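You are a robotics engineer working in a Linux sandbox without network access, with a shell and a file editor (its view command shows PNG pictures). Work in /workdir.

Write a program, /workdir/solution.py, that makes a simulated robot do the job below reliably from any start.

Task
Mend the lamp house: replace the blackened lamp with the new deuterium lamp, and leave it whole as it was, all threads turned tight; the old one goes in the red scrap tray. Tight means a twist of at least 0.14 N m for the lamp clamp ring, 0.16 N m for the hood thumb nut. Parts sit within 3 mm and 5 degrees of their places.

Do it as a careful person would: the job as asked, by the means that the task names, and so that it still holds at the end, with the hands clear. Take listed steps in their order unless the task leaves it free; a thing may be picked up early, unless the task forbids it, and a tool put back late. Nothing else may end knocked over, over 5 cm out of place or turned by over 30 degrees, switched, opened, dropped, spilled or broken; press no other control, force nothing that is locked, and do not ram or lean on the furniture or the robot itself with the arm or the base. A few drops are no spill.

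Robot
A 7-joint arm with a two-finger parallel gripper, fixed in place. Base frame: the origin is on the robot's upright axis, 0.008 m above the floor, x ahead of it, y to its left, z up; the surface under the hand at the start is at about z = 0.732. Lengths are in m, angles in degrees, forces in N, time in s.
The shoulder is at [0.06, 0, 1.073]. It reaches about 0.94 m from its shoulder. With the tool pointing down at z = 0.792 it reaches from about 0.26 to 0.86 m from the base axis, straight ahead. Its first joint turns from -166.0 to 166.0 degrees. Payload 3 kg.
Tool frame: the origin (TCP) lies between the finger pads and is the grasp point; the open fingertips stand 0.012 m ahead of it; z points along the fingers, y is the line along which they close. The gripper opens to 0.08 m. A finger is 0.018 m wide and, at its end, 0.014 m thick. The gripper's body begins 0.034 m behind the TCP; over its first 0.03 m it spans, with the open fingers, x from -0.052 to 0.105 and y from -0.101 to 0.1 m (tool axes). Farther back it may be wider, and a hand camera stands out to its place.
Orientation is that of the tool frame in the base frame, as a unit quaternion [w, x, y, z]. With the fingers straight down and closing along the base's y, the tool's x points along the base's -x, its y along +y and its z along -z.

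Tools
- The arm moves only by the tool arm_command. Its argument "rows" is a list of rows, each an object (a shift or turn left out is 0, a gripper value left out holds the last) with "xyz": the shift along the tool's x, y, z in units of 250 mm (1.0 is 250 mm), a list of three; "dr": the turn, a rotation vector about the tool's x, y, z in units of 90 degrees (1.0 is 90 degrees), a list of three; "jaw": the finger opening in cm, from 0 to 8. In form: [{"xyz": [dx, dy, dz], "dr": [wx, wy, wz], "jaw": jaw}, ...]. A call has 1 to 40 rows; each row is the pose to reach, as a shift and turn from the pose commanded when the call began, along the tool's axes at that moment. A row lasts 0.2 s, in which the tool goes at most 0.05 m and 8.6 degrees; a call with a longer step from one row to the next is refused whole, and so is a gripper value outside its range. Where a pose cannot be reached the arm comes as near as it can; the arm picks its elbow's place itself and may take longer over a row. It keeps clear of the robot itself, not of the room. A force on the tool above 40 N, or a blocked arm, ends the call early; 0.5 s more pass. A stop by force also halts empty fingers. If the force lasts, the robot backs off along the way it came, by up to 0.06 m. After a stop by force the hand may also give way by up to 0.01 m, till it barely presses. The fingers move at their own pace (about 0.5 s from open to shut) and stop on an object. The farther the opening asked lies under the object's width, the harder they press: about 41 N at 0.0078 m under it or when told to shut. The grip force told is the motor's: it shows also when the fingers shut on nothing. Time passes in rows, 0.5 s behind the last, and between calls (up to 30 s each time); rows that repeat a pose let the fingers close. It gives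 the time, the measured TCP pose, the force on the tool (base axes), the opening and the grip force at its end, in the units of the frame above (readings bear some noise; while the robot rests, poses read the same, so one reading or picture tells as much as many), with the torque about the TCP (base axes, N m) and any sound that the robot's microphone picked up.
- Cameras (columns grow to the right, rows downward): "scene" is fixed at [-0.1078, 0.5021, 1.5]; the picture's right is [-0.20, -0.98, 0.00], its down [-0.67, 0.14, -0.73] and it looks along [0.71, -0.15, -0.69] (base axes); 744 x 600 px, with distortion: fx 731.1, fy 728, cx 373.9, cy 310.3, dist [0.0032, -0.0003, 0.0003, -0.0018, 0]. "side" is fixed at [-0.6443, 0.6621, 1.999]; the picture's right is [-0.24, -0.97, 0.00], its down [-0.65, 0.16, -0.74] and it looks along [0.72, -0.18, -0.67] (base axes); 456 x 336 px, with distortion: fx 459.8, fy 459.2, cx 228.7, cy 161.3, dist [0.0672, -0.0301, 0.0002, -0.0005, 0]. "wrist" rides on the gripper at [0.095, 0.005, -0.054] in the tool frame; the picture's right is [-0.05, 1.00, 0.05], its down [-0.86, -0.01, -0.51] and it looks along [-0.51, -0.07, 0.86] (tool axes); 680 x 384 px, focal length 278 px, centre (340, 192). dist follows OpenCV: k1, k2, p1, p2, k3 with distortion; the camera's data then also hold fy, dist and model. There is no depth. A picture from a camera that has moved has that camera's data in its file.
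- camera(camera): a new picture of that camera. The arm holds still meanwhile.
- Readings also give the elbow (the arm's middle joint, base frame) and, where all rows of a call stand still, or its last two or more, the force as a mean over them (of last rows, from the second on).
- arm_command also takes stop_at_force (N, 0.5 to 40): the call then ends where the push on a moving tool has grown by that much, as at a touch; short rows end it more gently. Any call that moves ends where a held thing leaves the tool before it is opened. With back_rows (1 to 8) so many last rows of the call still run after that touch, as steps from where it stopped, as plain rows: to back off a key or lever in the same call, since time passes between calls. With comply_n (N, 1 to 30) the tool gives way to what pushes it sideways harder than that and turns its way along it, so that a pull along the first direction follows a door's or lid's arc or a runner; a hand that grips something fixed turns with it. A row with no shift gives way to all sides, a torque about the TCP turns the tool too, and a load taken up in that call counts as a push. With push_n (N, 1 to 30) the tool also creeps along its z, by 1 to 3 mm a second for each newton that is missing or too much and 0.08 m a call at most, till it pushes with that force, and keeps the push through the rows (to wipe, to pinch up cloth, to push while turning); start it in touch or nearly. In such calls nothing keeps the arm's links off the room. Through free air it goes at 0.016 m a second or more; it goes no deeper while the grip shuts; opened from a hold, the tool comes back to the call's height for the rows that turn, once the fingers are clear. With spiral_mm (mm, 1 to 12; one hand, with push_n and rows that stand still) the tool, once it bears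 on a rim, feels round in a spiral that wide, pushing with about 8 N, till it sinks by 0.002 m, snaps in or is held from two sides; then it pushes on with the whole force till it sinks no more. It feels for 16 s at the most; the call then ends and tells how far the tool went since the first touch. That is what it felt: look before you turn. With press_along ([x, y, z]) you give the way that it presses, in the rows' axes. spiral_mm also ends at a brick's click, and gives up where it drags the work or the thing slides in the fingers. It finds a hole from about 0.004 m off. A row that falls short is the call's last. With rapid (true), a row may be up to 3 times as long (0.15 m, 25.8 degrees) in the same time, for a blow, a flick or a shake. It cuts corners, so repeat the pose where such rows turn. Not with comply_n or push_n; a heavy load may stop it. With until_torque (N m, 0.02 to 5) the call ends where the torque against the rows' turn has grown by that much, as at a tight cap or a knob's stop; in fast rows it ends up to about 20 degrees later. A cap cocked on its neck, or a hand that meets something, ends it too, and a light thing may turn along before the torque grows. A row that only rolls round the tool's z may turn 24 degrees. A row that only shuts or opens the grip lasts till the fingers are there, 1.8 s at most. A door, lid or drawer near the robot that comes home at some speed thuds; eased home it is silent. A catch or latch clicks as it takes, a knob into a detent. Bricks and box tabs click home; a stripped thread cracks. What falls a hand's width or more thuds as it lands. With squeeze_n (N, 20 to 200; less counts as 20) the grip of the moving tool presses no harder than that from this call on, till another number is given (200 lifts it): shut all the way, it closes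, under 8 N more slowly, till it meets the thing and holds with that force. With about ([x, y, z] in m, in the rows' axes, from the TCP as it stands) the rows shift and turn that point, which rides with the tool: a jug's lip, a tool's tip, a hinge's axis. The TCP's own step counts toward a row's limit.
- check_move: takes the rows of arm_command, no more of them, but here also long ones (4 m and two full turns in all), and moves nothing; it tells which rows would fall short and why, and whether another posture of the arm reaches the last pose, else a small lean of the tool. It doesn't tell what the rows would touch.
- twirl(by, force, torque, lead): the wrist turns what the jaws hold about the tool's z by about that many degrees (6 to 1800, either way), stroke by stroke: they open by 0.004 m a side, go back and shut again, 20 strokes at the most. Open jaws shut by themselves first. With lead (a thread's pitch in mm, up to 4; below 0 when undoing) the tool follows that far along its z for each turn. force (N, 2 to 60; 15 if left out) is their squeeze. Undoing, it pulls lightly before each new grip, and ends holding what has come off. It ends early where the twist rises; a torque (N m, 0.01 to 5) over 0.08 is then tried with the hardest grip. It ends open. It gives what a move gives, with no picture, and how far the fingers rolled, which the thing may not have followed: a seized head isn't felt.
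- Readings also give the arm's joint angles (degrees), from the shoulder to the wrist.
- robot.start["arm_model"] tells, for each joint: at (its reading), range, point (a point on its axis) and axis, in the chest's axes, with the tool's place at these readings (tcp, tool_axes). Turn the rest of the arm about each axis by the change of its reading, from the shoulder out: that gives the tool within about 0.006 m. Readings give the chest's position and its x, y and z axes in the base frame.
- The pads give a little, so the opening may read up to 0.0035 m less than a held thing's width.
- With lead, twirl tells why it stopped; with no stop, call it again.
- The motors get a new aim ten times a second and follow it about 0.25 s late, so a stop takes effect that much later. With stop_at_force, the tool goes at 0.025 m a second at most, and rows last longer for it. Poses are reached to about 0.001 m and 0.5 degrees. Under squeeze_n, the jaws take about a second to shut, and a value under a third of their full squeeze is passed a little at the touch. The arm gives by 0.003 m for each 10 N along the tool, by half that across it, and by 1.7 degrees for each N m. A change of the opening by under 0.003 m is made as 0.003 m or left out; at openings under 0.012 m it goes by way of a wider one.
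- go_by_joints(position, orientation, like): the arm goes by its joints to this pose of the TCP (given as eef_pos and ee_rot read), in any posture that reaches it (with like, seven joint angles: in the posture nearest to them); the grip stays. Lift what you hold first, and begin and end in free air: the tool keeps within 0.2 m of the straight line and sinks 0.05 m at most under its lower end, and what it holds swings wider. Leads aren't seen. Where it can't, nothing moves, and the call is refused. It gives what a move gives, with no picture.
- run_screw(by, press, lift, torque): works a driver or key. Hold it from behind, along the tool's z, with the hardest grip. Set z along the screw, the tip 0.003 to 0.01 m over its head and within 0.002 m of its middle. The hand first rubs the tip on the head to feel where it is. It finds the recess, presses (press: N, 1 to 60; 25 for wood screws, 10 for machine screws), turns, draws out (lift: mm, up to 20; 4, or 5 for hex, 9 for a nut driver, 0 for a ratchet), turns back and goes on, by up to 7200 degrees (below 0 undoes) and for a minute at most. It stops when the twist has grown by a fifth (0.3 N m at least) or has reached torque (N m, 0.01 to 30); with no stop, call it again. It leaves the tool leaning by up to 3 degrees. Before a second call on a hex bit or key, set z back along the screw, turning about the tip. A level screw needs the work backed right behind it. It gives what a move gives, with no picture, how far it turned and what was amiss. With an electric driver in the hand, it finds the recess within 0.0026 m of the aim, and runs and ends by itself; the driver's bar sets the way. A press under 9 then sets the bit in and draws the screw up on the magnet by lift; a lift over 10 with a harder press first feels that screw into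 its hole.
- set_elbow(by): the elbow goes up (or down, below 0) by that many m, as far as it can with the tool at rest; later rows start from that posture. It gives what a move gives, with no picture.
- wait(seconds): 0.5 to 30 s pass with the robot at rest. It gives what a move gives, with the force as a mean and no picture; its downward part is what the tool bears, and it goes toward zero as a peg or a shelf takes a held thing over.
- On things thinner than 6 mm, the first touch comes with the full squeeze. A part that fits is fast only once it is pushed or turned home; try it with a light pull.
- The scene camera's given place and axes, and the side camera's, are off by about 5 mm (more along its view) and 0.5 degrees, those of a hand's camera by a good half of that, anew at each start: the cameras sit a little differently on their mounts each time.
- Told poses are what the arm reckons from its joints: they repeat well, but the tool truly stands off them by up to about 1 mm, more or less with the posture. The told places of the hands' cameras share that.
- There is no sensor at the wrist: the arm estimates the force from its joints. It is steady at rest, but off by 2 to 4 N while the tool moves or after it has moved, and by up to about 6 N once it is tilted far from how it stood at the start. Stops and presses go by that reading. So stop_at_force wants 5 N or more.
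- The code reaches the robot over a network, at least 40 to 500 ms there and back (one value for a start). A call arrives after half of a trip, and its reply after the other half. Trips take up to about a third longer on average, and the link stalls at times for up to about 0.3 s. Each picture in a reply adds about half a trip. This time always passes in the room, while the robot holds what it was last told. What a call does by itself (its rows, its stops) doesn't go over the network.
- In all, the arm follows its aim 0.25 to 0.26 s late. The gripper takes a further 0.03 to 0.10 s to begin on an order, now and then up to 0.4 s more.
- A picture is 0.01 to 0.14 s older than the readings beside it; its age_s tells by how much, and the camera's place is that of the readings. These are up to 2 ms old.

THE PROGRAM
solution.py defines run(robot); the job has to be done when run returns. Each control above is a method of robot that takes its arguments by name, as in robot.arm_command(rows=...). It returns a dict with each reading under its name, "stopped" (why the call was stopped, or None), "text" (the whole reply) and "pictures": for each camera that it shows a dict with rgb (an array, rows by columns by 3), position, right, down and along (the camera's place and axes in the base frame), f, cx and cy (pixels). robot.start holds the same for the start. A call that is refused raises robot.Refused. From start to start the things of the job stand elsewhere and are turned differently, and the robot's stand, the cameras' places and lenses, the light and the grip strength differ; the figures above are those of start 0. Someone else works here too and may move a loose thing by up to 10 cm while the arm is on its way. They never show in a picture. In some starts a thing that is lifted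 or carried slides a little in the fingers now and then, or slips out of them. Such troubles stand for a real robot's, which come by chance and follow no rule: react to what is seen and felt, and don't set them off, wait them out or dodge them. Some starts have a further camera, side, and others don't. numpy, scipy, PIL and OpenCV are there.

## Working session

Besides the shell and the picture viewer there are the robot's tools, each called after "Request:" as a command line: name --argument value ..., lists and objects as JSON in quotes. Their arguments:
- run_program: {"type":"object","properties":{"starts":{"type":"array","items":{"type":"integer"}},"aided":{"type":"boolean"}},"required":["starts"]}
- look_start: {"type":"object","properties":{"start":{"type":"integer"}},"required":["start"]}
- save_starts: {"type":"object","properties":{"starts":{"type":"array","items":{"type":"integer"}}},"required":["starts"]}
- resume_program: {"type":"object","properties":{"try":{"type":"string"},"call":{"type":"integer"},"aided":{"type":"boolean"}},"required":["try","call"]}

Start 0 reads:
clock: 0.0
eef_pos: [0.4504, 0.0609, 1.0448]
ee_rot: [0.0, 0.0, 1.0, 0.0]
wrist_force: [0.0, -0.1, 0.0]
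moment: [0.03, 0.01, 0.0]
finger_gap: 0.0799
grip_force: 0.0
joint angles: [7.8, -25.0, 1.0, 148.4, 0.5, 56.6, 8.5]
elbow: [0.0022, -0.0071, 1.3941]
chest position: [-0.0001, 0.0001, 1.0729]
chest axes: [[1.0, 0.0, 0.0], [0.0, 1.0, 0.0], [0.0, 0.0, 1.0]]
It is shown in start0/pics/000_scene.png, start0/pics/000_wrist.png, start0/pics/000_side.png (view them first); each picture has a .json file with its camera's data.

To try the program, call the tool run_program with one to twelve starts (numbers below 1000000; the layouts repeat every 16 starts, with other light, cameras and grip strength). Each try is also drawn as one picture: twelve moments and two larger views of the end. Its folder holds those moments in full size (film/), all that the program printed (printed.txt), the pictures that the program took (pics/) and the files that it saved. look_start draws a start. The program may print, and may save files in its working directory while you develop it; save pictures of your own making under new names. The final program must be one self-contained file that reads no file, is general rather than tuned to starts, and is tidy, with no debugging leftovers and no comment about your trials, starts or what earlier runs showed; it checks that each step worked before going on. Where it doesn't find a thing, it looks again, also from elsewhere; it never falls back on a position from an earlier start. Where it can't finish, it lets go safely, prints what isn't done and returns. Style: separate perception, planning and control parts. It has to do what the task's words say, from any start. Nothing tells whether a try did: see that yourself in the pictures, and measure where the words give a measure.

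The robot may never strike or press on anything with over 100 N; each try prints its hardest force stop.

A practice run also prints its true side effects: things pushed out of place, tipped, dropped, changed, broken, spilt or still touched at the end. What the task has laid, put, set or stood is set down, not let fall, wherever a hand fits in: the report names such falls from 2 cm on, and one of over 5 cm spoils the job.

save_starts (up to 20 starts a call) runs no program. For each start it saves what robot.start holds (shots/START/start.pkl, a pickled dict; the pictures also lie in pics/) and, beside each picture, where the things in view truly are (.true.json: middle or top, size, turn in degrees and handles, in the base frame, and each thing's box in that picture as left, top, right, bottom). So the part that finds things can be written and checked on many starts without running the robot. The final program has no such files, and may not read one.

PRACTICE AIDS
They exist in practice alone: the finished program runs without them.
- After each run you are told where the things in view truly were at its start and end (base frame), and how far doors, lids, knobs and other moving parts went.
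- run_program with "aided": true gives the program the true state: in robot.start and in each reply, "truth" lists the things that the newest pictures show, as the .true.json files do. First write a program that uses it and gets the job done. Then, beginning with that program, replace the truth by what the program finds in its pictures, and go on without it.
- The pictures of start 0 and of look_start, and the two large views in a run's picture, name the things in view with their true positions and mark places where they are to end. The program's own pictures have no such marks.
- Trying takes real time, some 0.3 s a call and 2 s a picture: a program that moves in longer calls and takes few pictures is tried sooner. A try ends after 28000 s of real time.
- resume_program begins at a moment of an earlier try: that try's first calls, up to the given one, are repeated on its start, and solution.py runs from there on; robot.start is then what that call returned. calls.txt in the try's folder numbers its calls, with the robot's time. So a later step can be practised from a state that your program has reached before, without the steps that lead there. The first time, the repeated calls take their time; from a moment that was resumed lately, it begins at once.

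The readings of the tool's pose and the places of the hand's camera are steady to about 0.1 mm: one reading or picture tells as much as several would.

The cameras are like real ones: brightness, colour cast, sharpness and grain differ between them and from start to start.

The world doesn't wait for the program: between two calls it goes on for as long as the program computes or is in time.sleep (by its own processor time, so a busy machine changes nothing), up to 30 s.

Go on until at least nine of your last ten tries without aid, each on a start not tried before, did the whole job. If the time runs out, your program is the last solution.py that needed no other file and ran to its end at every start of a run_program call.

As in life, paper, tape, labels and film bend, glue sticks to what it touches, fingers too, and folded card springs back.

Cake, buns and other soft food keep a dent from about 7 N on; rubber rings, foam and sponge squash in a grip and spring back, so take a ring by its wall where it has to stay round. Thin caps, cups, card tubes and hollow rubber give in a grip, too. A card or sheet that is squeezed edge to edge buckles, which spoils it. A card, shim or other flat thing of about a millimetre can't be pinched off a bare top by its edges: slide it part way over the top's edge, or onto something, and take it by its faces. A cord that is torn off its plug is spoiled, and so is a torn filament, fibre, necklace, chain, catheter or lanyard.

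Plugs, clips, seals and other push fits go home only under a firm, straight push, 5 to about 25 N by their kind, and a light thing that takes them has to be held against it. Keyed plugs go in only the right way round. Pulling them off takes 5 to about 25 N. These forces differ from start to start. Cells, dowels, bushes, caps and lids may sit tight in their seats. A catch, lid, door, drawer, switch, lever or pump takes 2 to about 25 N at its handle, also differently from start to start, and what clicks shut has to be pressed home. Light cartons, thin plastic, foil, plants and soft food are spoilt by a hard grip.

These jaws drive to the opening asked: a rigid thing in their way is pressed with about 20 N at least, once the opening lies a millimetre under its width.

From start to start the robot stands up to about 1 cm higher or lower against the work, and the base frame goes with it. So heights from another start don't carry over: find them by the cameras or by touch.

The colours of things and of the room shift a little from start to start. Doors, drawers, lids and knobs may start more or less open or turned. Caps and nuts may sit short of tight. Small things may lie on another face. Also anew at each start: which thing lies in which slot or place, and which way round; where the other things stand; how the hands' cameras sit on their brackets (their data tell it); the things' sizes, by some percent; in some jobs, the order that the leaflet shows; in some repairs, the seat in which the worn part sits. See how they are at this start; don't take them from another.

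```bash
cd /workdir && ls -laR . | head -50 && cat start0/pics/*.json && nproc && free -g && python3 -c "import cv2, scipy, numpy; print(cv2.__version__, scipy.__version__, numpy.__version__)"
```

```text
.:
total 16
drwxr-xr-x  4 agent agent 4096 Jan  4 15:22 .
drwxr-xr-x 22 root  root  4096 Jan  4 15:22 ..
drwxr-xr-x  2 agent agent 4096 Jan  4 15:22 pics
drwxr-xr-x  3 agent agent 4096 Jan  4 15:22 start0

./pics:
total 8
drwxr-xr-x 2 agent agent 4096 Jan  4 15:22 .
drwxr-xr-x 4 agent agent 4096 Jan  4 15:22 ..

./start0:
total 12
drwxr-xr-x 3 agent agent 4096 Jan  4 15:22 .
drwxr-xr-x 4 agent agent 4096 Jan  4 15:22 ..
drwxr-xr-x 2 agent agent 4096 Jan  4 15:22 pics

./start0/pics:
total 1216
drwxr-xr-x 2 agent agent   4096 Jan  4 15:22 .
drwxr-xr-x 3 agent agent   4096 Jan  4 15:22 ..
-rw-r--r-- 1 agent agent    273 Jan  1  1970 000_scene.json
-rw-r--r-- 1 agent agent 636605 Jan  1  1970 000_scene.png
-rw-r--r-- 1 agent agent    276 Jan  1  1970 000_side.json
-rw-r--r-- 1 agent agent 225110 Jan  1  1970 000_side.png
-rw-r--r-- 1 agent agent    198 Jan  1  1970 000_wrist.json
-rw-r--r-- 1 agent agent 357477 Jan  1  1970 000_wrist.png
{"position": [-0.1078, 0.5021, 1.5], "right": [-0.2041, -0.9789, 0.0], "down": [-0.6716, 0.14, -0.7276], "along": [0.7123, -0.1485, -0.686], "f": 731.1, "cx": 373.9, "cy": 310.3, "fy": 728.0, "dist": [0.0032, -0.0003, 0.0003, -0.0018, 0], "model": "radial", "age_s": 0.022}{"position": [-0.6443, 0.6621, 1.999], "right": [-0.244, -0.9698, 0.0], "down": [-0.6529, 0.1643, -0.7394], "along": [0.717, -0.1804, -0.6733], "f": 459.8, "cx": 228.7, "cy": 161.3, "fy": 459.2, "dist": [0.0672, -0.0301, 0.0002, -0.0005, 0], "model": "radial", "age_s": 0.054}{"position": [0.3568, 0.066, 1.0997], "right": [0.0473, 0.9976, -0.052], "down": [0.8603, -0.0143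, 0.5097], "along": [0.5077, -0.0689, -0.8588], "f": 277.5, "cx": 340.0, "cy": 192.0, "age_s": 0.043}2
               total        used        free      shared  buff/cache   available
Mem:               3           0           3           0           0           3
Swap:              0           0           0
4.12.0 1.16.1 2.3.5
```

View /workdir/start0/pics/000_scene.png

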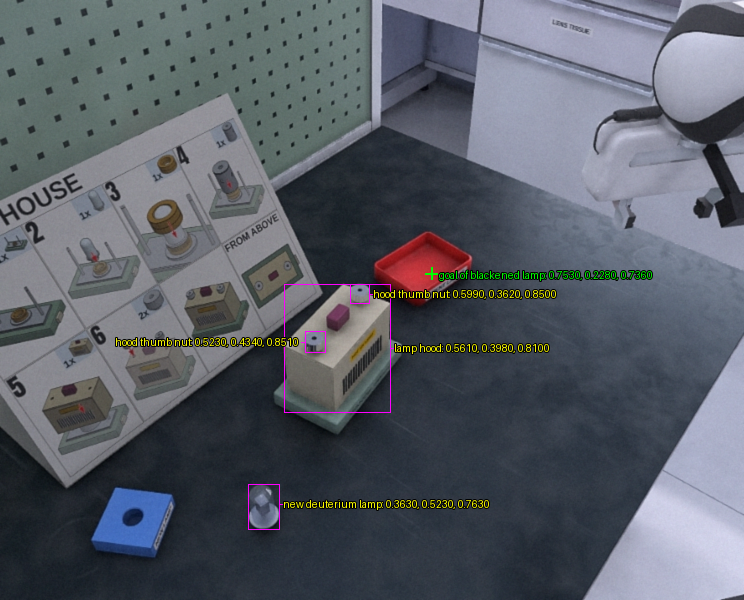

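View /workdir/start0/pics/000_wrist.png

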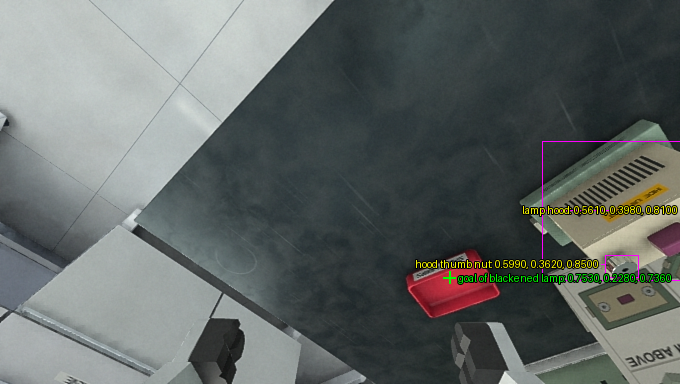

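View /workdir/start0/pics/000_side.png

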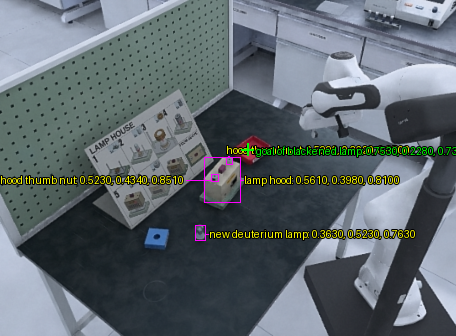

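Request:
save_starts --starts '[0,1,2,3,4,5,6,7,8,9,10,11,12,13,14,15]'

```text
shots/0: start.pkl, pics/000_scene.true.json, pics/000_wrist.true.json, pics/000_side.true.json
shots/1: start.pkl, pics/000_scene.true.json, pics/000_wrist.true.json, pics/000_side.true.json
shots/2: start.pkl, pics/000_scene.true.json, pics/000_wrist.true.json, pics/000_side.true.json
shots/3: start.pkl, pics/000_scene.true.json, pics/000_wrist.true.json, pics/000_side.true.json
shots/4: start.pkl, pics/000_scene.true.json, pics/000_wrist.true.json, pics/000_side.true.json
shots/5: start.pkl, pics/000_scene.true.json, pics/000_wrist.true.json, pics/000_side.true.json
shots/6: start.pkl, pics/000_scene.true.json, pics/000_wrist.true.json, pics/000_side.true.json
shots/7: start.pkl, pics/000_scene.true.json, pics/000_wrist.true.json, pics/000_side.true.json
shots/8: start.pkl, pics/000_scene.true.json, pics/000_wrist.true.json, pics/000_side.true.json
shots/9: start.pkl, pics/000_scene.true.json, pics/000_wrist.true.json, pics/000_side.true.json
shots/10: start.pkl, pics/000_scene.true.json, pics/000_wrist.true.json, pics/000_side.true.json
shots/11: start.pkl, pics/000_scene.true.json, pics/000_wrist.true.json, pics/000_side.true.json
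shots/12: start.pkl, pics/000_scene.true.json, pics/000_wrist.true.json, pics/000_side.true.json
shots/13: start.pkl, pics/000_scene.true.json, pics/000_wrist.true.json, pics/000_side.true.json
shots/14: start.pkl, pics/000_scene.true.json, pics/000_wrist.true.json, pics/000_side.true.json
shots/15: start.pkl, pics/000_scene.true.json, pics/000_wrist.true.json, pics/000_side.true.json
```

```bash
cd /workdir && ls -R shots | head -40; cat shots/0/pics/*scene*.true.json
```

```text
shots:
0
1
10
11
12
13
14
15
2
3
4
5
6
7
8
9

shots/0:
pics
start.pkl

shots/0/pics:
000_scene.json
000_scene.png
000_scene.true.json
000_side.json
000_side.png
000_side.true.json
000_wrist.json
000_wrist.png
000_wrist.true.json

shots/1:
pics
start.pkl

shots/1/pics:
000_scene.json
000_scene.png
{"time_s": 0.0, "things": [{"name": "new deuterium lamp", "centre": [0.363, 0.523, 0.763], "size": [0.034, 0.034, 0.063], "yaw": -155.0, "tilt": 0, "foot_top_z": [0.732, 0.795], "box": [248, 484, 279, 529]}, {"name": "lamp hood", "centre": [0.561, 0.398, 0.81], "size": [0.136, 0.074, 0.105], "yaw": -44.0, "tilt": 0, "foot_top_z": [0.757, 0.862], "box": [284, 284, 390, 412]}, {"name": "hood thumb nut", "centre": [0.523, 0.434, 0.851], "size": [0.024, 0.023, 0.017], "yaw": 19.0, "tilt": 0, "foot_top_z": [0.843, 0.859], "box": [305, 331, 325, 352]}, {"name": "hood thumb nut", "centre": [0.599, 0.362, 0.85], "size": [0.024, 0.023, 0.017], "yaw": 131.0, "tilt": 0, "foot_top_z": [0.842, 0.859], "box": [350, 284, 369, 303]}, {"name": "red scrap tray", "top": [0.753, 0.228, 0.736], "size": [0.12, 0.09], "yaw": -58.0}]}
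```

```bash
cd /workdir && python3 -c "
import json,pickle,numpy as np
for s in range(16):
    d=pickle.load(open(f'shots/{s}/start.pkl','rb'))
    print('START',s, d['eef_pos'], d['ee_rot'], list(d['pictures']), [ (k,v['rgb'].shape) for k,v in d['pictures'].items()], np.round(d['pictures']['scene']['position'],3), d.get('chest position'))
    seen={}
    for c in ['scene','side','wrist']:
        try: t=json.load(open(f'shots/{s}/pics/000_{c}.true.json'))
        except: continue
        for th in t['things']:
            th.pop('box',None)
            seen[json.dumps(th)]=1
    for k in seen: print('   ',k)
d=pickle.load(open(f'shots/0/start.pkl','rb'))
for k,v in d.items():
    if k!='pictures': print(k,':',v)
for k,v in d['pictures'].items(): print(k,{a:b for a,b in v.items() if a!='rgb'})
"
python3 -c "
from PIL import Image
for g in range(4):
    W=Image.new('RGB',(1600,1280))
    for i in range(4):
        im=Image.open(f'/workdir/shots/{g*4+i}/pics/000_scene.png')
        W.paste(im,((i%2)*800,(i//2)*640))
    W.save(f'/tmp/m{g}.png')
"
```

```text
START 0 [0.4504, 0.0609, 1.0448] [0.0, 0.0, 1.0, 0.0] ['scene', 'wrist', 'side'] [('scene', (600, 744, 3)), ('wrist', (384, 680, 3)), ('side', (336, 456, 3))] [-0.108  0.502  1.5  ] [-0.0001, 0.0001, 1.0729]
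    {"name": "new deuterium lamp", "centre": [0.363, 0.523, 0.763], "size": [0.034, 0.034, 0.063], "yaw": -155.0, "tilt": 0, "foot_top_z": [0.732, 0.795]}
    {"name": "lamp hood", "centre": [0.561, 0.398, 0.81], "size": [0.136, 0.074, 0.105], "yaw": -44.0, "tilt": 0, "foot_top_z": [0.757, 0.862]}
    {"name": "hood thumb nut", "centre": [0.523, 0.434, 0.851], "size": [0.024, 0.023, 0.017], "yaw": 19.0, "tilt": 0, "foot_top_z": [0.843, 0.859]}
    {"name": "hood thumb nut", "centre": [0.599, 0.362, 0.85], "size": [0.024, 0.023, 0.017], "yaw": 131.0, "tilt": 0, "foot_top_z": [0.842, 0.859]}
    {"name": "red scrap tray", "top": [0.753, 0.228, 0.736], "size": [0.12, 0.09], "yaw": -58.0}
START 1 [0.3996, 0.0935, 1.0731] [0.0, 0.0, 1.0, 0.0] ['scene', 'wrist', 'side'] [('scene', (600, 744, 3)), ('wrist', (384, 680, 3)), ('side', (336, 456, 3))] [-0.196  0.493  1.37 ] [0.0002, -0.0, 1.0728]
    {"name": "new deuterium lamp", "centre": [0.365, 0.611, 0.772], "size": [0.034, 0.034, 0.064], "yaw": 130.0, "tilt": 0, "foot_top_z": [0.74, 0.804]}
    {"name": "lamp hood", "centre": [0.573, 0.519, 0.818], "size": [0.137, 0.075, 0.106], "yaw": -52.0, "tilt": 0, "foot_top_z": [0.765, 0.871]}
    {"name": "hood thumb nut", "centre": [0.541, 0.561, 0.858], "size": [0.025, 0.023, 0.017], "yaw": -52.0, "tilt": 0, "foot_top_z": [0.85, 0.866]}
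    {"name": "hood thumb nut", "centre": [0.605, 0.477, 0.858], "size": [0.025, 0.023, 0.017], "yaw": 43.0, "tilt": 0, "foot_top_z": [0.85, 0.867]}
    {"name": "red scrap tray", "top": [0.777, 0.349, 0.744], "size": [0.111, 0.084], "yaw": -54.0}
START 2 [0.3828, 0.126, 1.0974] [-0.001, 0.0, 1.0, 0.0] ['scene', 'wrist', 'side'] [('scene', (600, 744, 3)), ('wrist', (384, 680, 3)), ('side', (336, 456, 3))] [ 0.565 -0.352  1.495] [0.0001, 0.0002, 1.073]
    {"name": "new deuterium lamp", "centre": [0.39, 0.463, 0.748], "size": [0.034, 0.034, 0.065], "yaw": 123.0, "tilt": 95, "foot_top_z": [0.725, 0.771]}
    {"name": "lamp hood", "centre": [0.607, 0.44, 0.812], "size": [0.139, 0.076, 0.107], "yaw": -39.0, "tilt": 0, "foot_top_z": [0.758, 0.866]}
    {"name": "hood thumb nut", "centre": [0.565, 0.474, 0.852], "size": [0.025, 0.024, 0.017], "yaw": -39.0, "tilt": 0, "foot_top_z": [0.844, 0.861]}
    {"name": "hood thumb nut", "centre": [0.649, 0.407, 0.852], "size": [0.025, 0.024, 0.017], "yaw": -39.0, "tilt": 0, "foot_top_z": [0.844, 0.861]}
    {"name": "red scrap tray", "top": [0.838, 0.281, 0.736], "size": [0.116, 0.084], "yaw": -49.0}
START 3 [0.3022, 0.4692, 1.0314] [0.001, 0.0, 1.0, 0.001] ['scene', 'wrist', 'side'] [('scene', (600, 744, 3)), ('wrist', (384, 680, 3)), ('side', (336, 456, 3))] [-0.472  0.107  1.699] [0.0, 0.0, 1.0729]
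    {"name": "new deuterium lamp", "centre": [0.073, 0.542, 0.761], "size": [0.033, 0.033, 0.061], "yaw": 99.0, "tilt": 0, "foot_top_z": [0.731, 0.792]}
    {"name": "lamp hood", "centre": [0.102, 0.62, 0.806], "size": [0.132, 0.072, 0.102], "yaw": -7.0, "tilt": 0, "foot_top_z": [0.755, 0.857]}
    {"name": "hood thumb nut", "centre": [0.052, 0.626, 0.844], "size": [0.024, 0.022, 0.016], "yaw": -7.0, "tilt": 0, "foot_top_z": [0.836, 0.852]}
    {"name": "hood thumb nut", "centre": [0.153, 0.613, 0.846], "size": [0.024, 0.022, 0.016], "yaw": -83.0, "tilt": 0, "foot_top_z": [0.838, 0.854]}
    {"name": "red scrap tray", "top": [0.401, 0.652, 0.735], "size": [0.117, 0.09], "yaw": 14.0}
    {"name": "red scrap tray", "centre": [0.401, 0.652, 0.745], "size": [0.127, 0.099, 0.028], "yaw": 14.0, "tilt": 0, "foot_top_z": [0.731, 0.759]}
    {"name": "lamp house base", "centre": [0.105, 0.619, 0.787], "size": [0.169, 0.098, 0.112], "yaw": -7.0, "tilt": 0, "foot_top_z": [0.731, 0.842]}
START 4 [0.0166, 0.5102, 1.0458] [-0.001, -0.001, 1.0, 0.001] ['scene', 'wrist', 'side'] [('scene', (600, 744, 3)), ('wrist', (384, 680, 3)), ('side', (336, 456, 3))] [ 0.491 -0.013  1.591] [-0.0001, -0.0, 1.073]
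    {"name": "new deuterium lamp", "centre": [0.322, 0.537, 0.765], "size": [0.033, 0.033, 0.062], "yaw": -101.0, "tilt": 0, "foot_top_z": [0.734, 0.796]}
    {"name": "lamp hood", "centre": [0.393, 0.609, 0.811], "size": [0.135, 0.073, 0.104], "yaw": -30.0, "tilt": 0, "foot_top_z": [0.759, 0.863]}
    {"name": "hood thumb nut", "centre": [0.348, 0.635, 0.851], "size": [0.024, 0.023, 0.016], "yaw": 142.0, "tilt": 0, "foot_top_z": [0.843, 0.859]}
    {"name": "hood thumb nut", "centre": [0.438, 0.583, 0.85], "size": [0.024, 0.023, 0.016], "yaw": -30.0, "tilt": 0, "foot_top_z": [0.842, 0.858]}
    {"name": "red scrap tray", "top": [0.645, 0.458, 0.738], "size": [0.119, 0.085], "yaw": -40.0}
    {"name": "lamp holder", "centre": [0.166, 0.727, 0.746], "size": [0.067, 0.067, 0.023], "yaw": -19.0, "tilt": 0, "foot_top_z": [0.734, 0.757]}
START 5 [0.4077, 0.2138, 1.0979] [0.001, -0.001, 1.0, 0.0] ['scene', 'wrist', 'side'] [('scene', (600, 744, 3)), ('wrist', (384, 680, 3)), ('side', (336, 456, 3))] [-0.043 -0.64   1.798] [-0.0001, -0.0, 1.0729]
    {"name": "new deuterium lamp", "centre": [0.533, 0.424, 0.778], "size": [0.034, 0.034, 0.063], "yaw": -82.0, "tilt": 0, "foot_top_z": [0.746, 0.81]}
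    {"name": "lamp hood", "centre": [0.628, 0.098, 0.824], "size": [0.137, 0.074, 0.105], "yaw": -74.0, "tilt": 0, "foot_top_z": [0.771, 0.877]}
    {"name": "hood thumb nut", "centre": [0.614, 0.148, 0.864], "size": [0.024, 0.023, 0.017], "yaw": -74.0, "tilt": 0, "foot_top_z": [0.855, 0.872]}
    {"name": "hood thumb nut", "centre": [0.642, 0.047, 0.865], "size": [0.024, 0.023, 0.017], "yaw": 50.0, "tilt": 0, "foot_top_z": [0.857, 0.873]}
    {"name": "red scrap tray", "top": [0.744, -0.222, 0.75], "size": [0.115, 0.086], "yaw": -92.0}
    {"name": "lamp holder", "centre": [0.599, 0.33, 0.758], "size": [0.068, 0.068, 0.023], "yaw": -29.0, "tilt": 0, "foot_top_z": [0.746, 0.77]}
    {"name": "lamp house base", "centre": [0.629, 0.094, 0.804], "size": [0.175, 0.102, 0.116], "yaw": -74.0, "tilt": 0, "foot_top_z": [0.746, 0.862]}
START 6 [0.4476, 0.0015, 1.1157] [0.0, 0.001, 1.0, 0.0] ['scene', 'wrist', 'side'] [('scene', (600, 744, 3)), ('wrist', (384, 680, 3)), ('side', (336, 456, 3))] [-0.329  0.694  1.607] [-0.0001, 0.0001, 1.0732]
    {"name": "new deuterium lamp", "centre": [0.433, 0.47, 0.771], "size": [0.033, 0.033, 0.062], "yaw": 1.0, "tilt": 0, "foot_top_z": [0.74, 0.802]}
    {"name": "lamp hood", "centre": [0.604, 0.336, 0.816], "size": [0.134, 0.073, 0.103], "yaw": -36.0, "tilt": 0, "foot_top_z": [0.764, 0.868]}
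    {"name": "hood thumb nut", "centre": [0.562, 0.367, 0.855], "size": [0.024, 0.023, 0.016], "yaw": 76.0, "tilt": 0, "foot_top_z": [0.847, 0.863]}
    {"name": "hood thumb nut", "centre": [0.646, 0.306, 0.856], "size": [0.024, 0.023, 0.016], "yaw": -73.0, "tilt": 0, "foot_top_z": [0.848, 0.865]}
    {"name": "red scrap tray", "top": [0.805, 0.166, 0.743], "size": [0.115, 0.089], "yaw": -63.0}
START 7 [0.2521, 0.4036, 1.0315] [0.0, 0.001, 1.0, 0.0] ['scene', 'wrist', 'side'] [('scene', (600, 744, 3)), ('wrist', (384, 680, 3)), ('side', (336, 456, 3))] [ 0.735 -0.4    1.723] [0.0002, 0.0002, 1.0728]
    {"name": "new deuterium lamp", "centre": [0.456, 0.808, 0.775], "size": [0.033, 0.033, 0.062], "yaw": 72.0, "tilt": 0, "foot_top_z": [0.744, 0.806]}
    {"name": "lamp hood", "centre": [0.495, 0.569, 0.82], "size": [0.133, 0.072, 0.102], "yaw": -39.0, "tilt": 0, "foot_top_z": [0.769, 0.871]}
    {"name": "hood thumb nut", "centre": [0.455, 0.601, 0.858], "size": [0.024, 0.023, 0.016], "yaw": -39.0, "tilt": 0, "foot_top_z": [0.85, 0.866]}
    {"name": "hood thumb nut", "centre": [0.534, 0.537, 0.858], "size": [0.024, 0.023, 0.016], "yaw": -39.0, "tilt": 0, "foot_top_z": [0.85, 0.866]}
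    {"name": "red scrap tray", "top": [0.748, 0.395, 0.748], "size": [0.118, 0.085], "yaw": -31.0}
    {"name": "lamp house base", "centre": [0.497, 0.567, 0.8], "size": [0.169, 0.098, 0.112], "yaw": -39.0, "tilt": 0, "foot_top_z": [0.744, 0.857]}
    {"name": "lamp holder", "centre": [0.348, 0.718, 0.756], "size": [0.066, 0.066, 0.023], "yaw": -77.0, "tilt": 0, "foot_top_z": [0.744, 0.767]}
START 8 [0.4252, 0.2337, 1.0431] [0.0, 0.002, 1.0, 0.0] ['scene', 'wrist', 'side'] [('scene', (600, 744, 3)), ('wrist', (384, 680, 3)), ('side', (336, 456, 3))] [-0.023  0.658  1.607] [0.0001, 0.0001, 1.0731]
    {"name": "new deuterium lamp", "centre": [0.254, 0.662, 0.775], "size": [0.034, 0.034, 0.065], "yaw": -86.0, "tilt": 0, "foot_top_z": [0.742, 0.807]}
    {"name": "lamp hood", "centre": [0.429, 0.581, 0.822], "size": [0.139, 0.076, 0.107], "yaw": -53.0, "tilt": 0, "foot_top_z": [0.768, 0.876]}
    {"name": "hood thumb nut", "centre": [0.397, 0.624, 0.863], "size": [0.025, 0.024, 0.017], "yaw": 136.0, "tilt": 0, "foot_top_z": [0.854, 0.871]}
    {"name": "hood thumb nut", "centre": [0.461, 0.538, 0.864], "size": [0.025, 0.024, 0.017], "yaw": 104.0, "tilt": 0, "foot_top_z": [0.855, 0.872]}
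    {"name": "red scrap tray", "top": [0.69, 0.466, 0.746], "size": [0.117, 0.085], "yaw": -27.0}
    {"name": "lamp house base", "centre": [0.431, 0.579, 0.801], "size": [0.178, 0.104, 0.118], "yaw": -53.0, "tilt": 0, "foot_top_z": [0.742, 0.86]}
START 9 [-0.0398, 0.4791, 1.0991] [0.0, -0.001, 1.0, 0.0] ['scene', 'wrist', 'side'] [('scene', (600, 744, 3)), ('wrist', (384, 680, 3)), ('side', (336, 456, 3))] [ 0.619 -0.012  1.626] [0.0001, 0.0001, 1.0732]
    {"name": "new deuterium lamp", "centre": [0.224, 0.829, 0.782], "size": [0.035, 0.035, 0.065], "yaw": 177.0, "tilt": 0, "foot_top_z": [0.749, 0.814]}
    {"name": "lamp hood", "centre": [0.385, 0.557, 0.829], "size": [0.14, 0.076, 0.108], "yaw": -13.0, "tilt": 0, "foot_top_z": [0.775, 0.883]}
    {"name": "hood thumb nut", "centre": [0.333, 0.569, 0.87], "size": [0.025, 0.024, 0.017], "yaw": 114.0, "tilt": 0, "foot_top_z": [0.861, 0.878]}
    {"name": "hood thumb nut", "centre": [0.438, 0.544, 0.871], "size": [0.025, 0.024, 0.017], "yaw": 148.0, "tilt": 0, "foot_top_z": [0.863, 0.88]}
    {"name": "red scrap tray", "top": [0.67, 0.466, 0.753], "size": [0.114, 0.083], "yaw": -18.0}
START 10 [0.3512, 0.4115, 1.0986] [0.0, 0.0, 1.0, 0.0] ['scene', 'wrist', 'side'] [('scene', (600, 744, 3)), ('wrist', (384, 680, 3)), ('side', (336, 456, 3))] [ 0.578 -0.331  1.36 ] [-0.0002, 0.0002, 1.073]
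    {"name": "new deuterium lamp", "centre": [0.306, 0.635, 0.766], "size": [0.033, 0.033, 0.062], "yaw": 18.0, "tilt": 0, "foot_top_z": [0.735, 0.797]}
    {"name": "lamp hood", "centre": [0.523, 0.505, 0.811], "size": [0.134, 0.073, 0.103], "yaw": -65.0, "tilt": 0, "foot_top_z": [0.76, 0.863]}
    {"name": "hood thumb nut", "centre": [0.502, 0.552, 0.85], "size": [0.024, 0.023, 0.016], "yaw": -65.0, "tilt": 0, "foot_top_z": [0.842, 0.858]}
    {"name": "hood thumb nut", "centre": [0.545, 0.458, 0.85], "size": [0.024, 0.023, 0.016], "yaw": -65.0, "tilt": 0, "foot_top_z": [0.842, 0.858]}
    {"name": "red scrap tray", "top": [0.749, 0.276, 0.739], "size": [0.118, 0.087], "yaw": -43.0}
    {"name": "lamp house base", "centre": [0.525, 0.502, 0.792], "size": [0.171, 0.099, 0.113], "yaw": -65.0, "tilt": 0, "foot_top_z": [0.735, 0.848]}
    {"name": "lamp holder", "centre": [0.384, 0.655, 0.746], "size": [0.067, 0.067, 0.023], "yaw": -52.0, "tilt": 0, "foot_top_z": [0.735, 0.758]}
START 11 [0.4468, 0.2179, 1.1102] [0.0, 0.001, 1.0, 0.0] ['scene', 'wrist', 'side'] [('scene', (600, 744, 3)), ('wrist', (384, 680, 3)), ('side', (336, 456, 3))] [-0.226  1.058  1.405] [0.0, 0.0002, 1.073]
    {"name": "new deuterium lamp", "centre": [0.167, 0.722, 0.767], "size": [0.034, 0.034, 0.063], "yaw": 177.0, "tilt": 0, "foot_top_z": [0.735, 0.798]}
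    {"name": "lamp hood", "centre": [0.354, 0.66, 0.813], "size": [0.136, 0.074, 0.105], "yaw": -52.0, "tilt": 0, "foot_top_z": [0.76, 0.865]}
    {"name": "hood thumb nut", "centre": [0.322, 0.701, 0.854], "size": [0.024, 0.023, 0.016], "yaw": -81.0, "tilt": 0, "foot_top_z": [0.845, 0.862]}
    {"name": "hood thumb nut", "centre": [0.386, 0.619, 0.852], "size": [0.024, 0.023, 0.016], "yaw": -52.0, "tilt": 0, "foot_top_z": [0.844, 0.86]}
    {"name": "red scrap tray", "top": [0.622, 0.569, 0.739], "size": [0.118, 0.086], "yaw": -36.0}
START 12 [0.4013, 0.0863, 1.075] [0.001, 0.001, 1.0, 0.001] ['scene', 'wrist', 'side'] [('scene', (600, 744, 3)), ('wrist', (384, 680, 3)), ('side', (336, 456, 3))] [-0.142  0.54   1.648] [-0.0001, 0.0001, 1.0728]
    {"name": "new deuterium lamp", "centre": [0.181, 0.715, 0.775], "size": [0.034, 0.034, 0.064], "yaw": -85.0, "tilt": 0, "foot_top_z": [0.743, 0.807]}
    {"name": "lamp hood", "centre": [0.421, 0.588, 0.822], "size": [0.137, 0.074, 0.106], "yaw": -38.0, "tilt": 0, "foot_top_z": [0.769, 0.874]}
    {"name": "hood thumb nut", "centre": [0.38, 0.62, 0.861], "size": [0.024, 0.023, 0.017], "yaw": -38.0, "tilt": 0, "foot_top_z": [0.853, 0.869]}
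    {"name": "hood thumb nut", "centre": [0.463, 0.556, 0.863], "size": [0.024, 0.023, 0.017], "yaw": -127.0, "tilt": 0, "foot_top_z": [0.855, 0.871]}
    {"name": "red scrap tray", "top": [0.646, 0.421, 0.747], "size": [0.111, 0.084], "yaw": -53.0}
START 13 [0.3711, 0.3124, 1.1115] [-0.001, 0.001, 1.0, 0.001] ['scene', 'wrist', 'side'] [('scene', (600, 744, 3)), ('wrist', (384, 680, 3)), ('side', (336, 456, 3))] [ 0.524 -0.312  1.396] [0.0001, 0.0001, 1.0729]
    {"name": "new deuterium lamp", "centre": [0.449, 0.613, 0.762], "size": [0.034, 0.034, 0.063], "yaw": -117.0, "tilt": 0, "foot_top_z": [0.731, 0.794]}
    {"name": "lamp hood", "centre": [0.556, 0.482, 0.808], "size": [0.136, 0.074, 0.105], "yaw": -33.0, "tilt": 0, "foot_top_z": [0.756, 0.861]}
    {"name": "hood thumb nut", "centre": [0.512, 0.511, 0.85], "size": [0.024, 0.023, 0.017], "yaw": -3.0, "tilt": 0, "foot_top_z": [0.842, 0.858]}
    {"name": "hood thumb nut", "centre": [0.6, 0.453, 0.849], "size": [0.024, 0.023, 0.017], "yaw": 65.0, "tilt": 0, "foot_top_z": [0.841, 0.857]}
    {"name": "red scrap tray", "top": [0.789, 0.284, 0.734], "size": [0.115, 0.087], "yaw": -51.0}
    {"name": "lamp house base", "centre": [0.559, 0.48, 0.788], "size": [0.174, 0.101, 0.115], "yaw": -33.0, "tilt": 0, "foot_top_z": [0.73, 0.846]}
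START 14 [0.3866, 0.2925, 1.0385] [-0.001, 0.0, 1.0, -0.001] ['scene', 'wrist', 'side'] [('scene', (600, 744, 3)), ('wrist', (384, 680, 3)), ('side', (336, 456, 3))] [ 0.685 -0.222  1.52 ] [0.0, -0.0, 1.073]
    {"name": "new deuterium lamp", "centre": [0.498, 0.585, 0.761], "size": [0.033, 0.033, 0.061], "yaw": -76.0, "tilt": 0, "foot_top_z": [0.731, 0.792]}
    {"name": "lamp hood", "centre": [0.571, 0.355, 0.806], "size": [0.132, 0.072, 0.102], "yaw": -40.0, "tilt": 0, "foot_top_z": [0.755, 0.857]}
    {"name": "hood thumb nut", "centre": [0.532, 0.388, 0.845], "size": [0.024, 0.022, 0.016], "yaw": -32.0, "tilt": 0, "foot_top_z": [0.837, 0.853]}
    {"name": "hood thumb nut", "centre": [0.61, 0.322, 0.845], "size": [0.024, 0.022, 0.016], "yaw": -87.0, "tilt": 0, "foot_top_z": [0.837, 0.853]}
    {"name": "red scrap tray", "top": [0.741, 0.187, 0.735], "size": [0.114, 0.088], "yaw": -41.0}
    {"name": "lamp house base", "centre": [0.574, 0.353, 0.787], "size": [0.169, 0.098, 0.112], "yaw": -40.0, "tilt": 0, "foot_top_z": [0.731, 0.843]}
START 15 [0.4005, 0.091, 1.1212] [0.0, 0.0, 1.0, 0.0] ['scene', 'wrist', 'side'] [('scene', (600, 744, 3)), ('wrist', (384, 680, 3)), ('side', (336, 456, 3))] [ 0.809 -0.188  1.899] [0.0, -0.0001, 1.0729]
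    {"name": "new deuterium lamp", "centre": [0.262, 0.775, 0.769], "size": [0.032, 0.032, 0.061], "yaw": -75.0, "tilt": 0, "foot_top_z": [0.739, 0.8]}
    {"name": "lamp hood", "centre": [0.408, 0.655, 0.814], "size": [0.131, 0.071, 0.101], "yaw": -37.0, "tilt": 0, "foot_top_z": [0.763, 0.864]}
    {"name": "hood thumb nut", "centre": [0.368, 0.685, 0.853], "size": [0.023, 0.022, 0.016], "yaw": 78.0, "tilt": 0, "foot_top_z": [0.845, 0.861]}
    {"name": "hood thumb nut", "centre": [0.449, 0.624, 0.852], "size": [0.023, 0.022, 0.016], "yaw": 66.0, "tilt": 0, "foot_top_z": [0.844, 0.86]}
    {"name": "red scrap tray", "top": [0.672, 0.567, 0.743], "size": [0.115, 0.088], "yaw": -50.0}
stopped : None
text : clock: 0.0
eef_pos: [0.4504, 0.0609, 1.0448]
ee_rot: [0.0, 0.0, 1.0, 0.0]
wrist_force: [0.0, -0.1, 0.0]
moment: [0.03, 0.01, 0.0]
finger_gap: 0.0799
grip_force: 0.0
joint angles: [7.8, -25.0, 1.0, 148.4, 0.5, 56.6, 8.5]
elbow: [0.0022, -0.0071, 1.3941]
chest position: [-0.0001, 0.0001, 1.0729]
chest axes: [[1.0, 0.0, 0.0], [0.0, 1.0, 0.0], [0.0, 0.0, 1.0]]
clock : 0.0
eef_pos : [0.4504, 0.0609, 1.0448]
ee_rot : [0.0, 0.0, 1.0, 0.0]
wrist_force : [0.0, -0.1, 0.0]
moment : [0.03, 0.01, 0.0]
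finger_gap : 0.0799
grip_force : 0.0
joint angles : [7.8, -25.0, 1.0, 148.4, 0.5, 56.6, 8.5]
elbow : [0.0022, -0.0071, 1.3941]
chest position : [-0.0001, 0.0001, 1.0729]
chest axes : [[1.0, 0.0, 0.0], [0.0, 1.0, 0.0], [0.0, 0.0, 1.0]]
arm_model : {'at': [7.83, -24.98, 1.02, 148.38, 0.52, 56.64, 8.46], 'range': [[-164.0, 164.0], [-99.0, 99.0], [-164.0, 164.0], [6.0, 174.0], [-164.0, 164.0], [-33.0, 179.0], [-209.0, 119.0]], 'point': [[0.06, 0.0, 0.0], [0.06, 0.0, 0.0], [-0.0722, -0.0182, 0.2864], [0.0017, -0.0065, 0.3213], [0.3636, 0.0481, 0.1788], [0.3636, 0.0481, 0.1788], [0.4505, 0.061, 0.0717]], 'axis': [[0.0, 0.0, 1.0], [-0.1362, 0.9907, 0.0], [-0.4184, -0.0575, 0.9064], [-0.1522, 0.9883, -0.0075], [0.8258, 0.123, -0.5504], [-0.1472, 0.9891, 0.0001], [-0.0007, 0.0, -1.0]], 'slides': [False, False, False, False, False, False, False], 'tcp': [0.4505, 0.061, -0.0283], 'tool_axes': [[-1.0, -0.0001, 0.0007], [-0.0001, 1.0, 0.0], [-0.0007, 0.0, -1.0]]}
scene {'position': array([-0.1078,  0.5021,  1.5   ]), 'right': array([-0.2041, -0.9789,  0.    ]), 'down': array([-0.6716,  0.14  , -0.7276]), 'along': array([ 0.7123, -0.1485, -0.686 ]), 'f': 731.1, 'cx': 373.9, 'cy': 310.3, 'fy': 728.0, 'dist': array([ 0.0032, -0.0003,  0.0003, -0.0018,  0.    ]), 'model': 'radial', 'age_s': 0.022}
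wrist {'position': array([0.3568, 0.066 , 1.0997]), 'right': array([ 0.0473,  0.9976, -0.052 ]), 'down': array([ 0.8603, -0.0143,  0.5097]), 'along': array([ 0.5077, -0.0689, -0.8588]), 'f': 277.5, 'cx': 340.0, 'cy': 192.0, 'age_s': 0.043}
side {'position': array([-0.6443,  0.6621,  1.999 ]), 'right': array([-0.244 , -0.9698,  0.    ]), 'down': array([-0.6529,  0.1643, -0.7394]), 'along': array([ 0.717 , -0.1804, -0.6733]), 'f': 459.8, 'cx': 228.7, 'cy': 161.3, 'fy': 459.2, 'dist': array([ 0.0672, -0.0301,  0.0002, -0.0005,  0.    ]), 'model': 'radial', 'age_s': 0.054}
```

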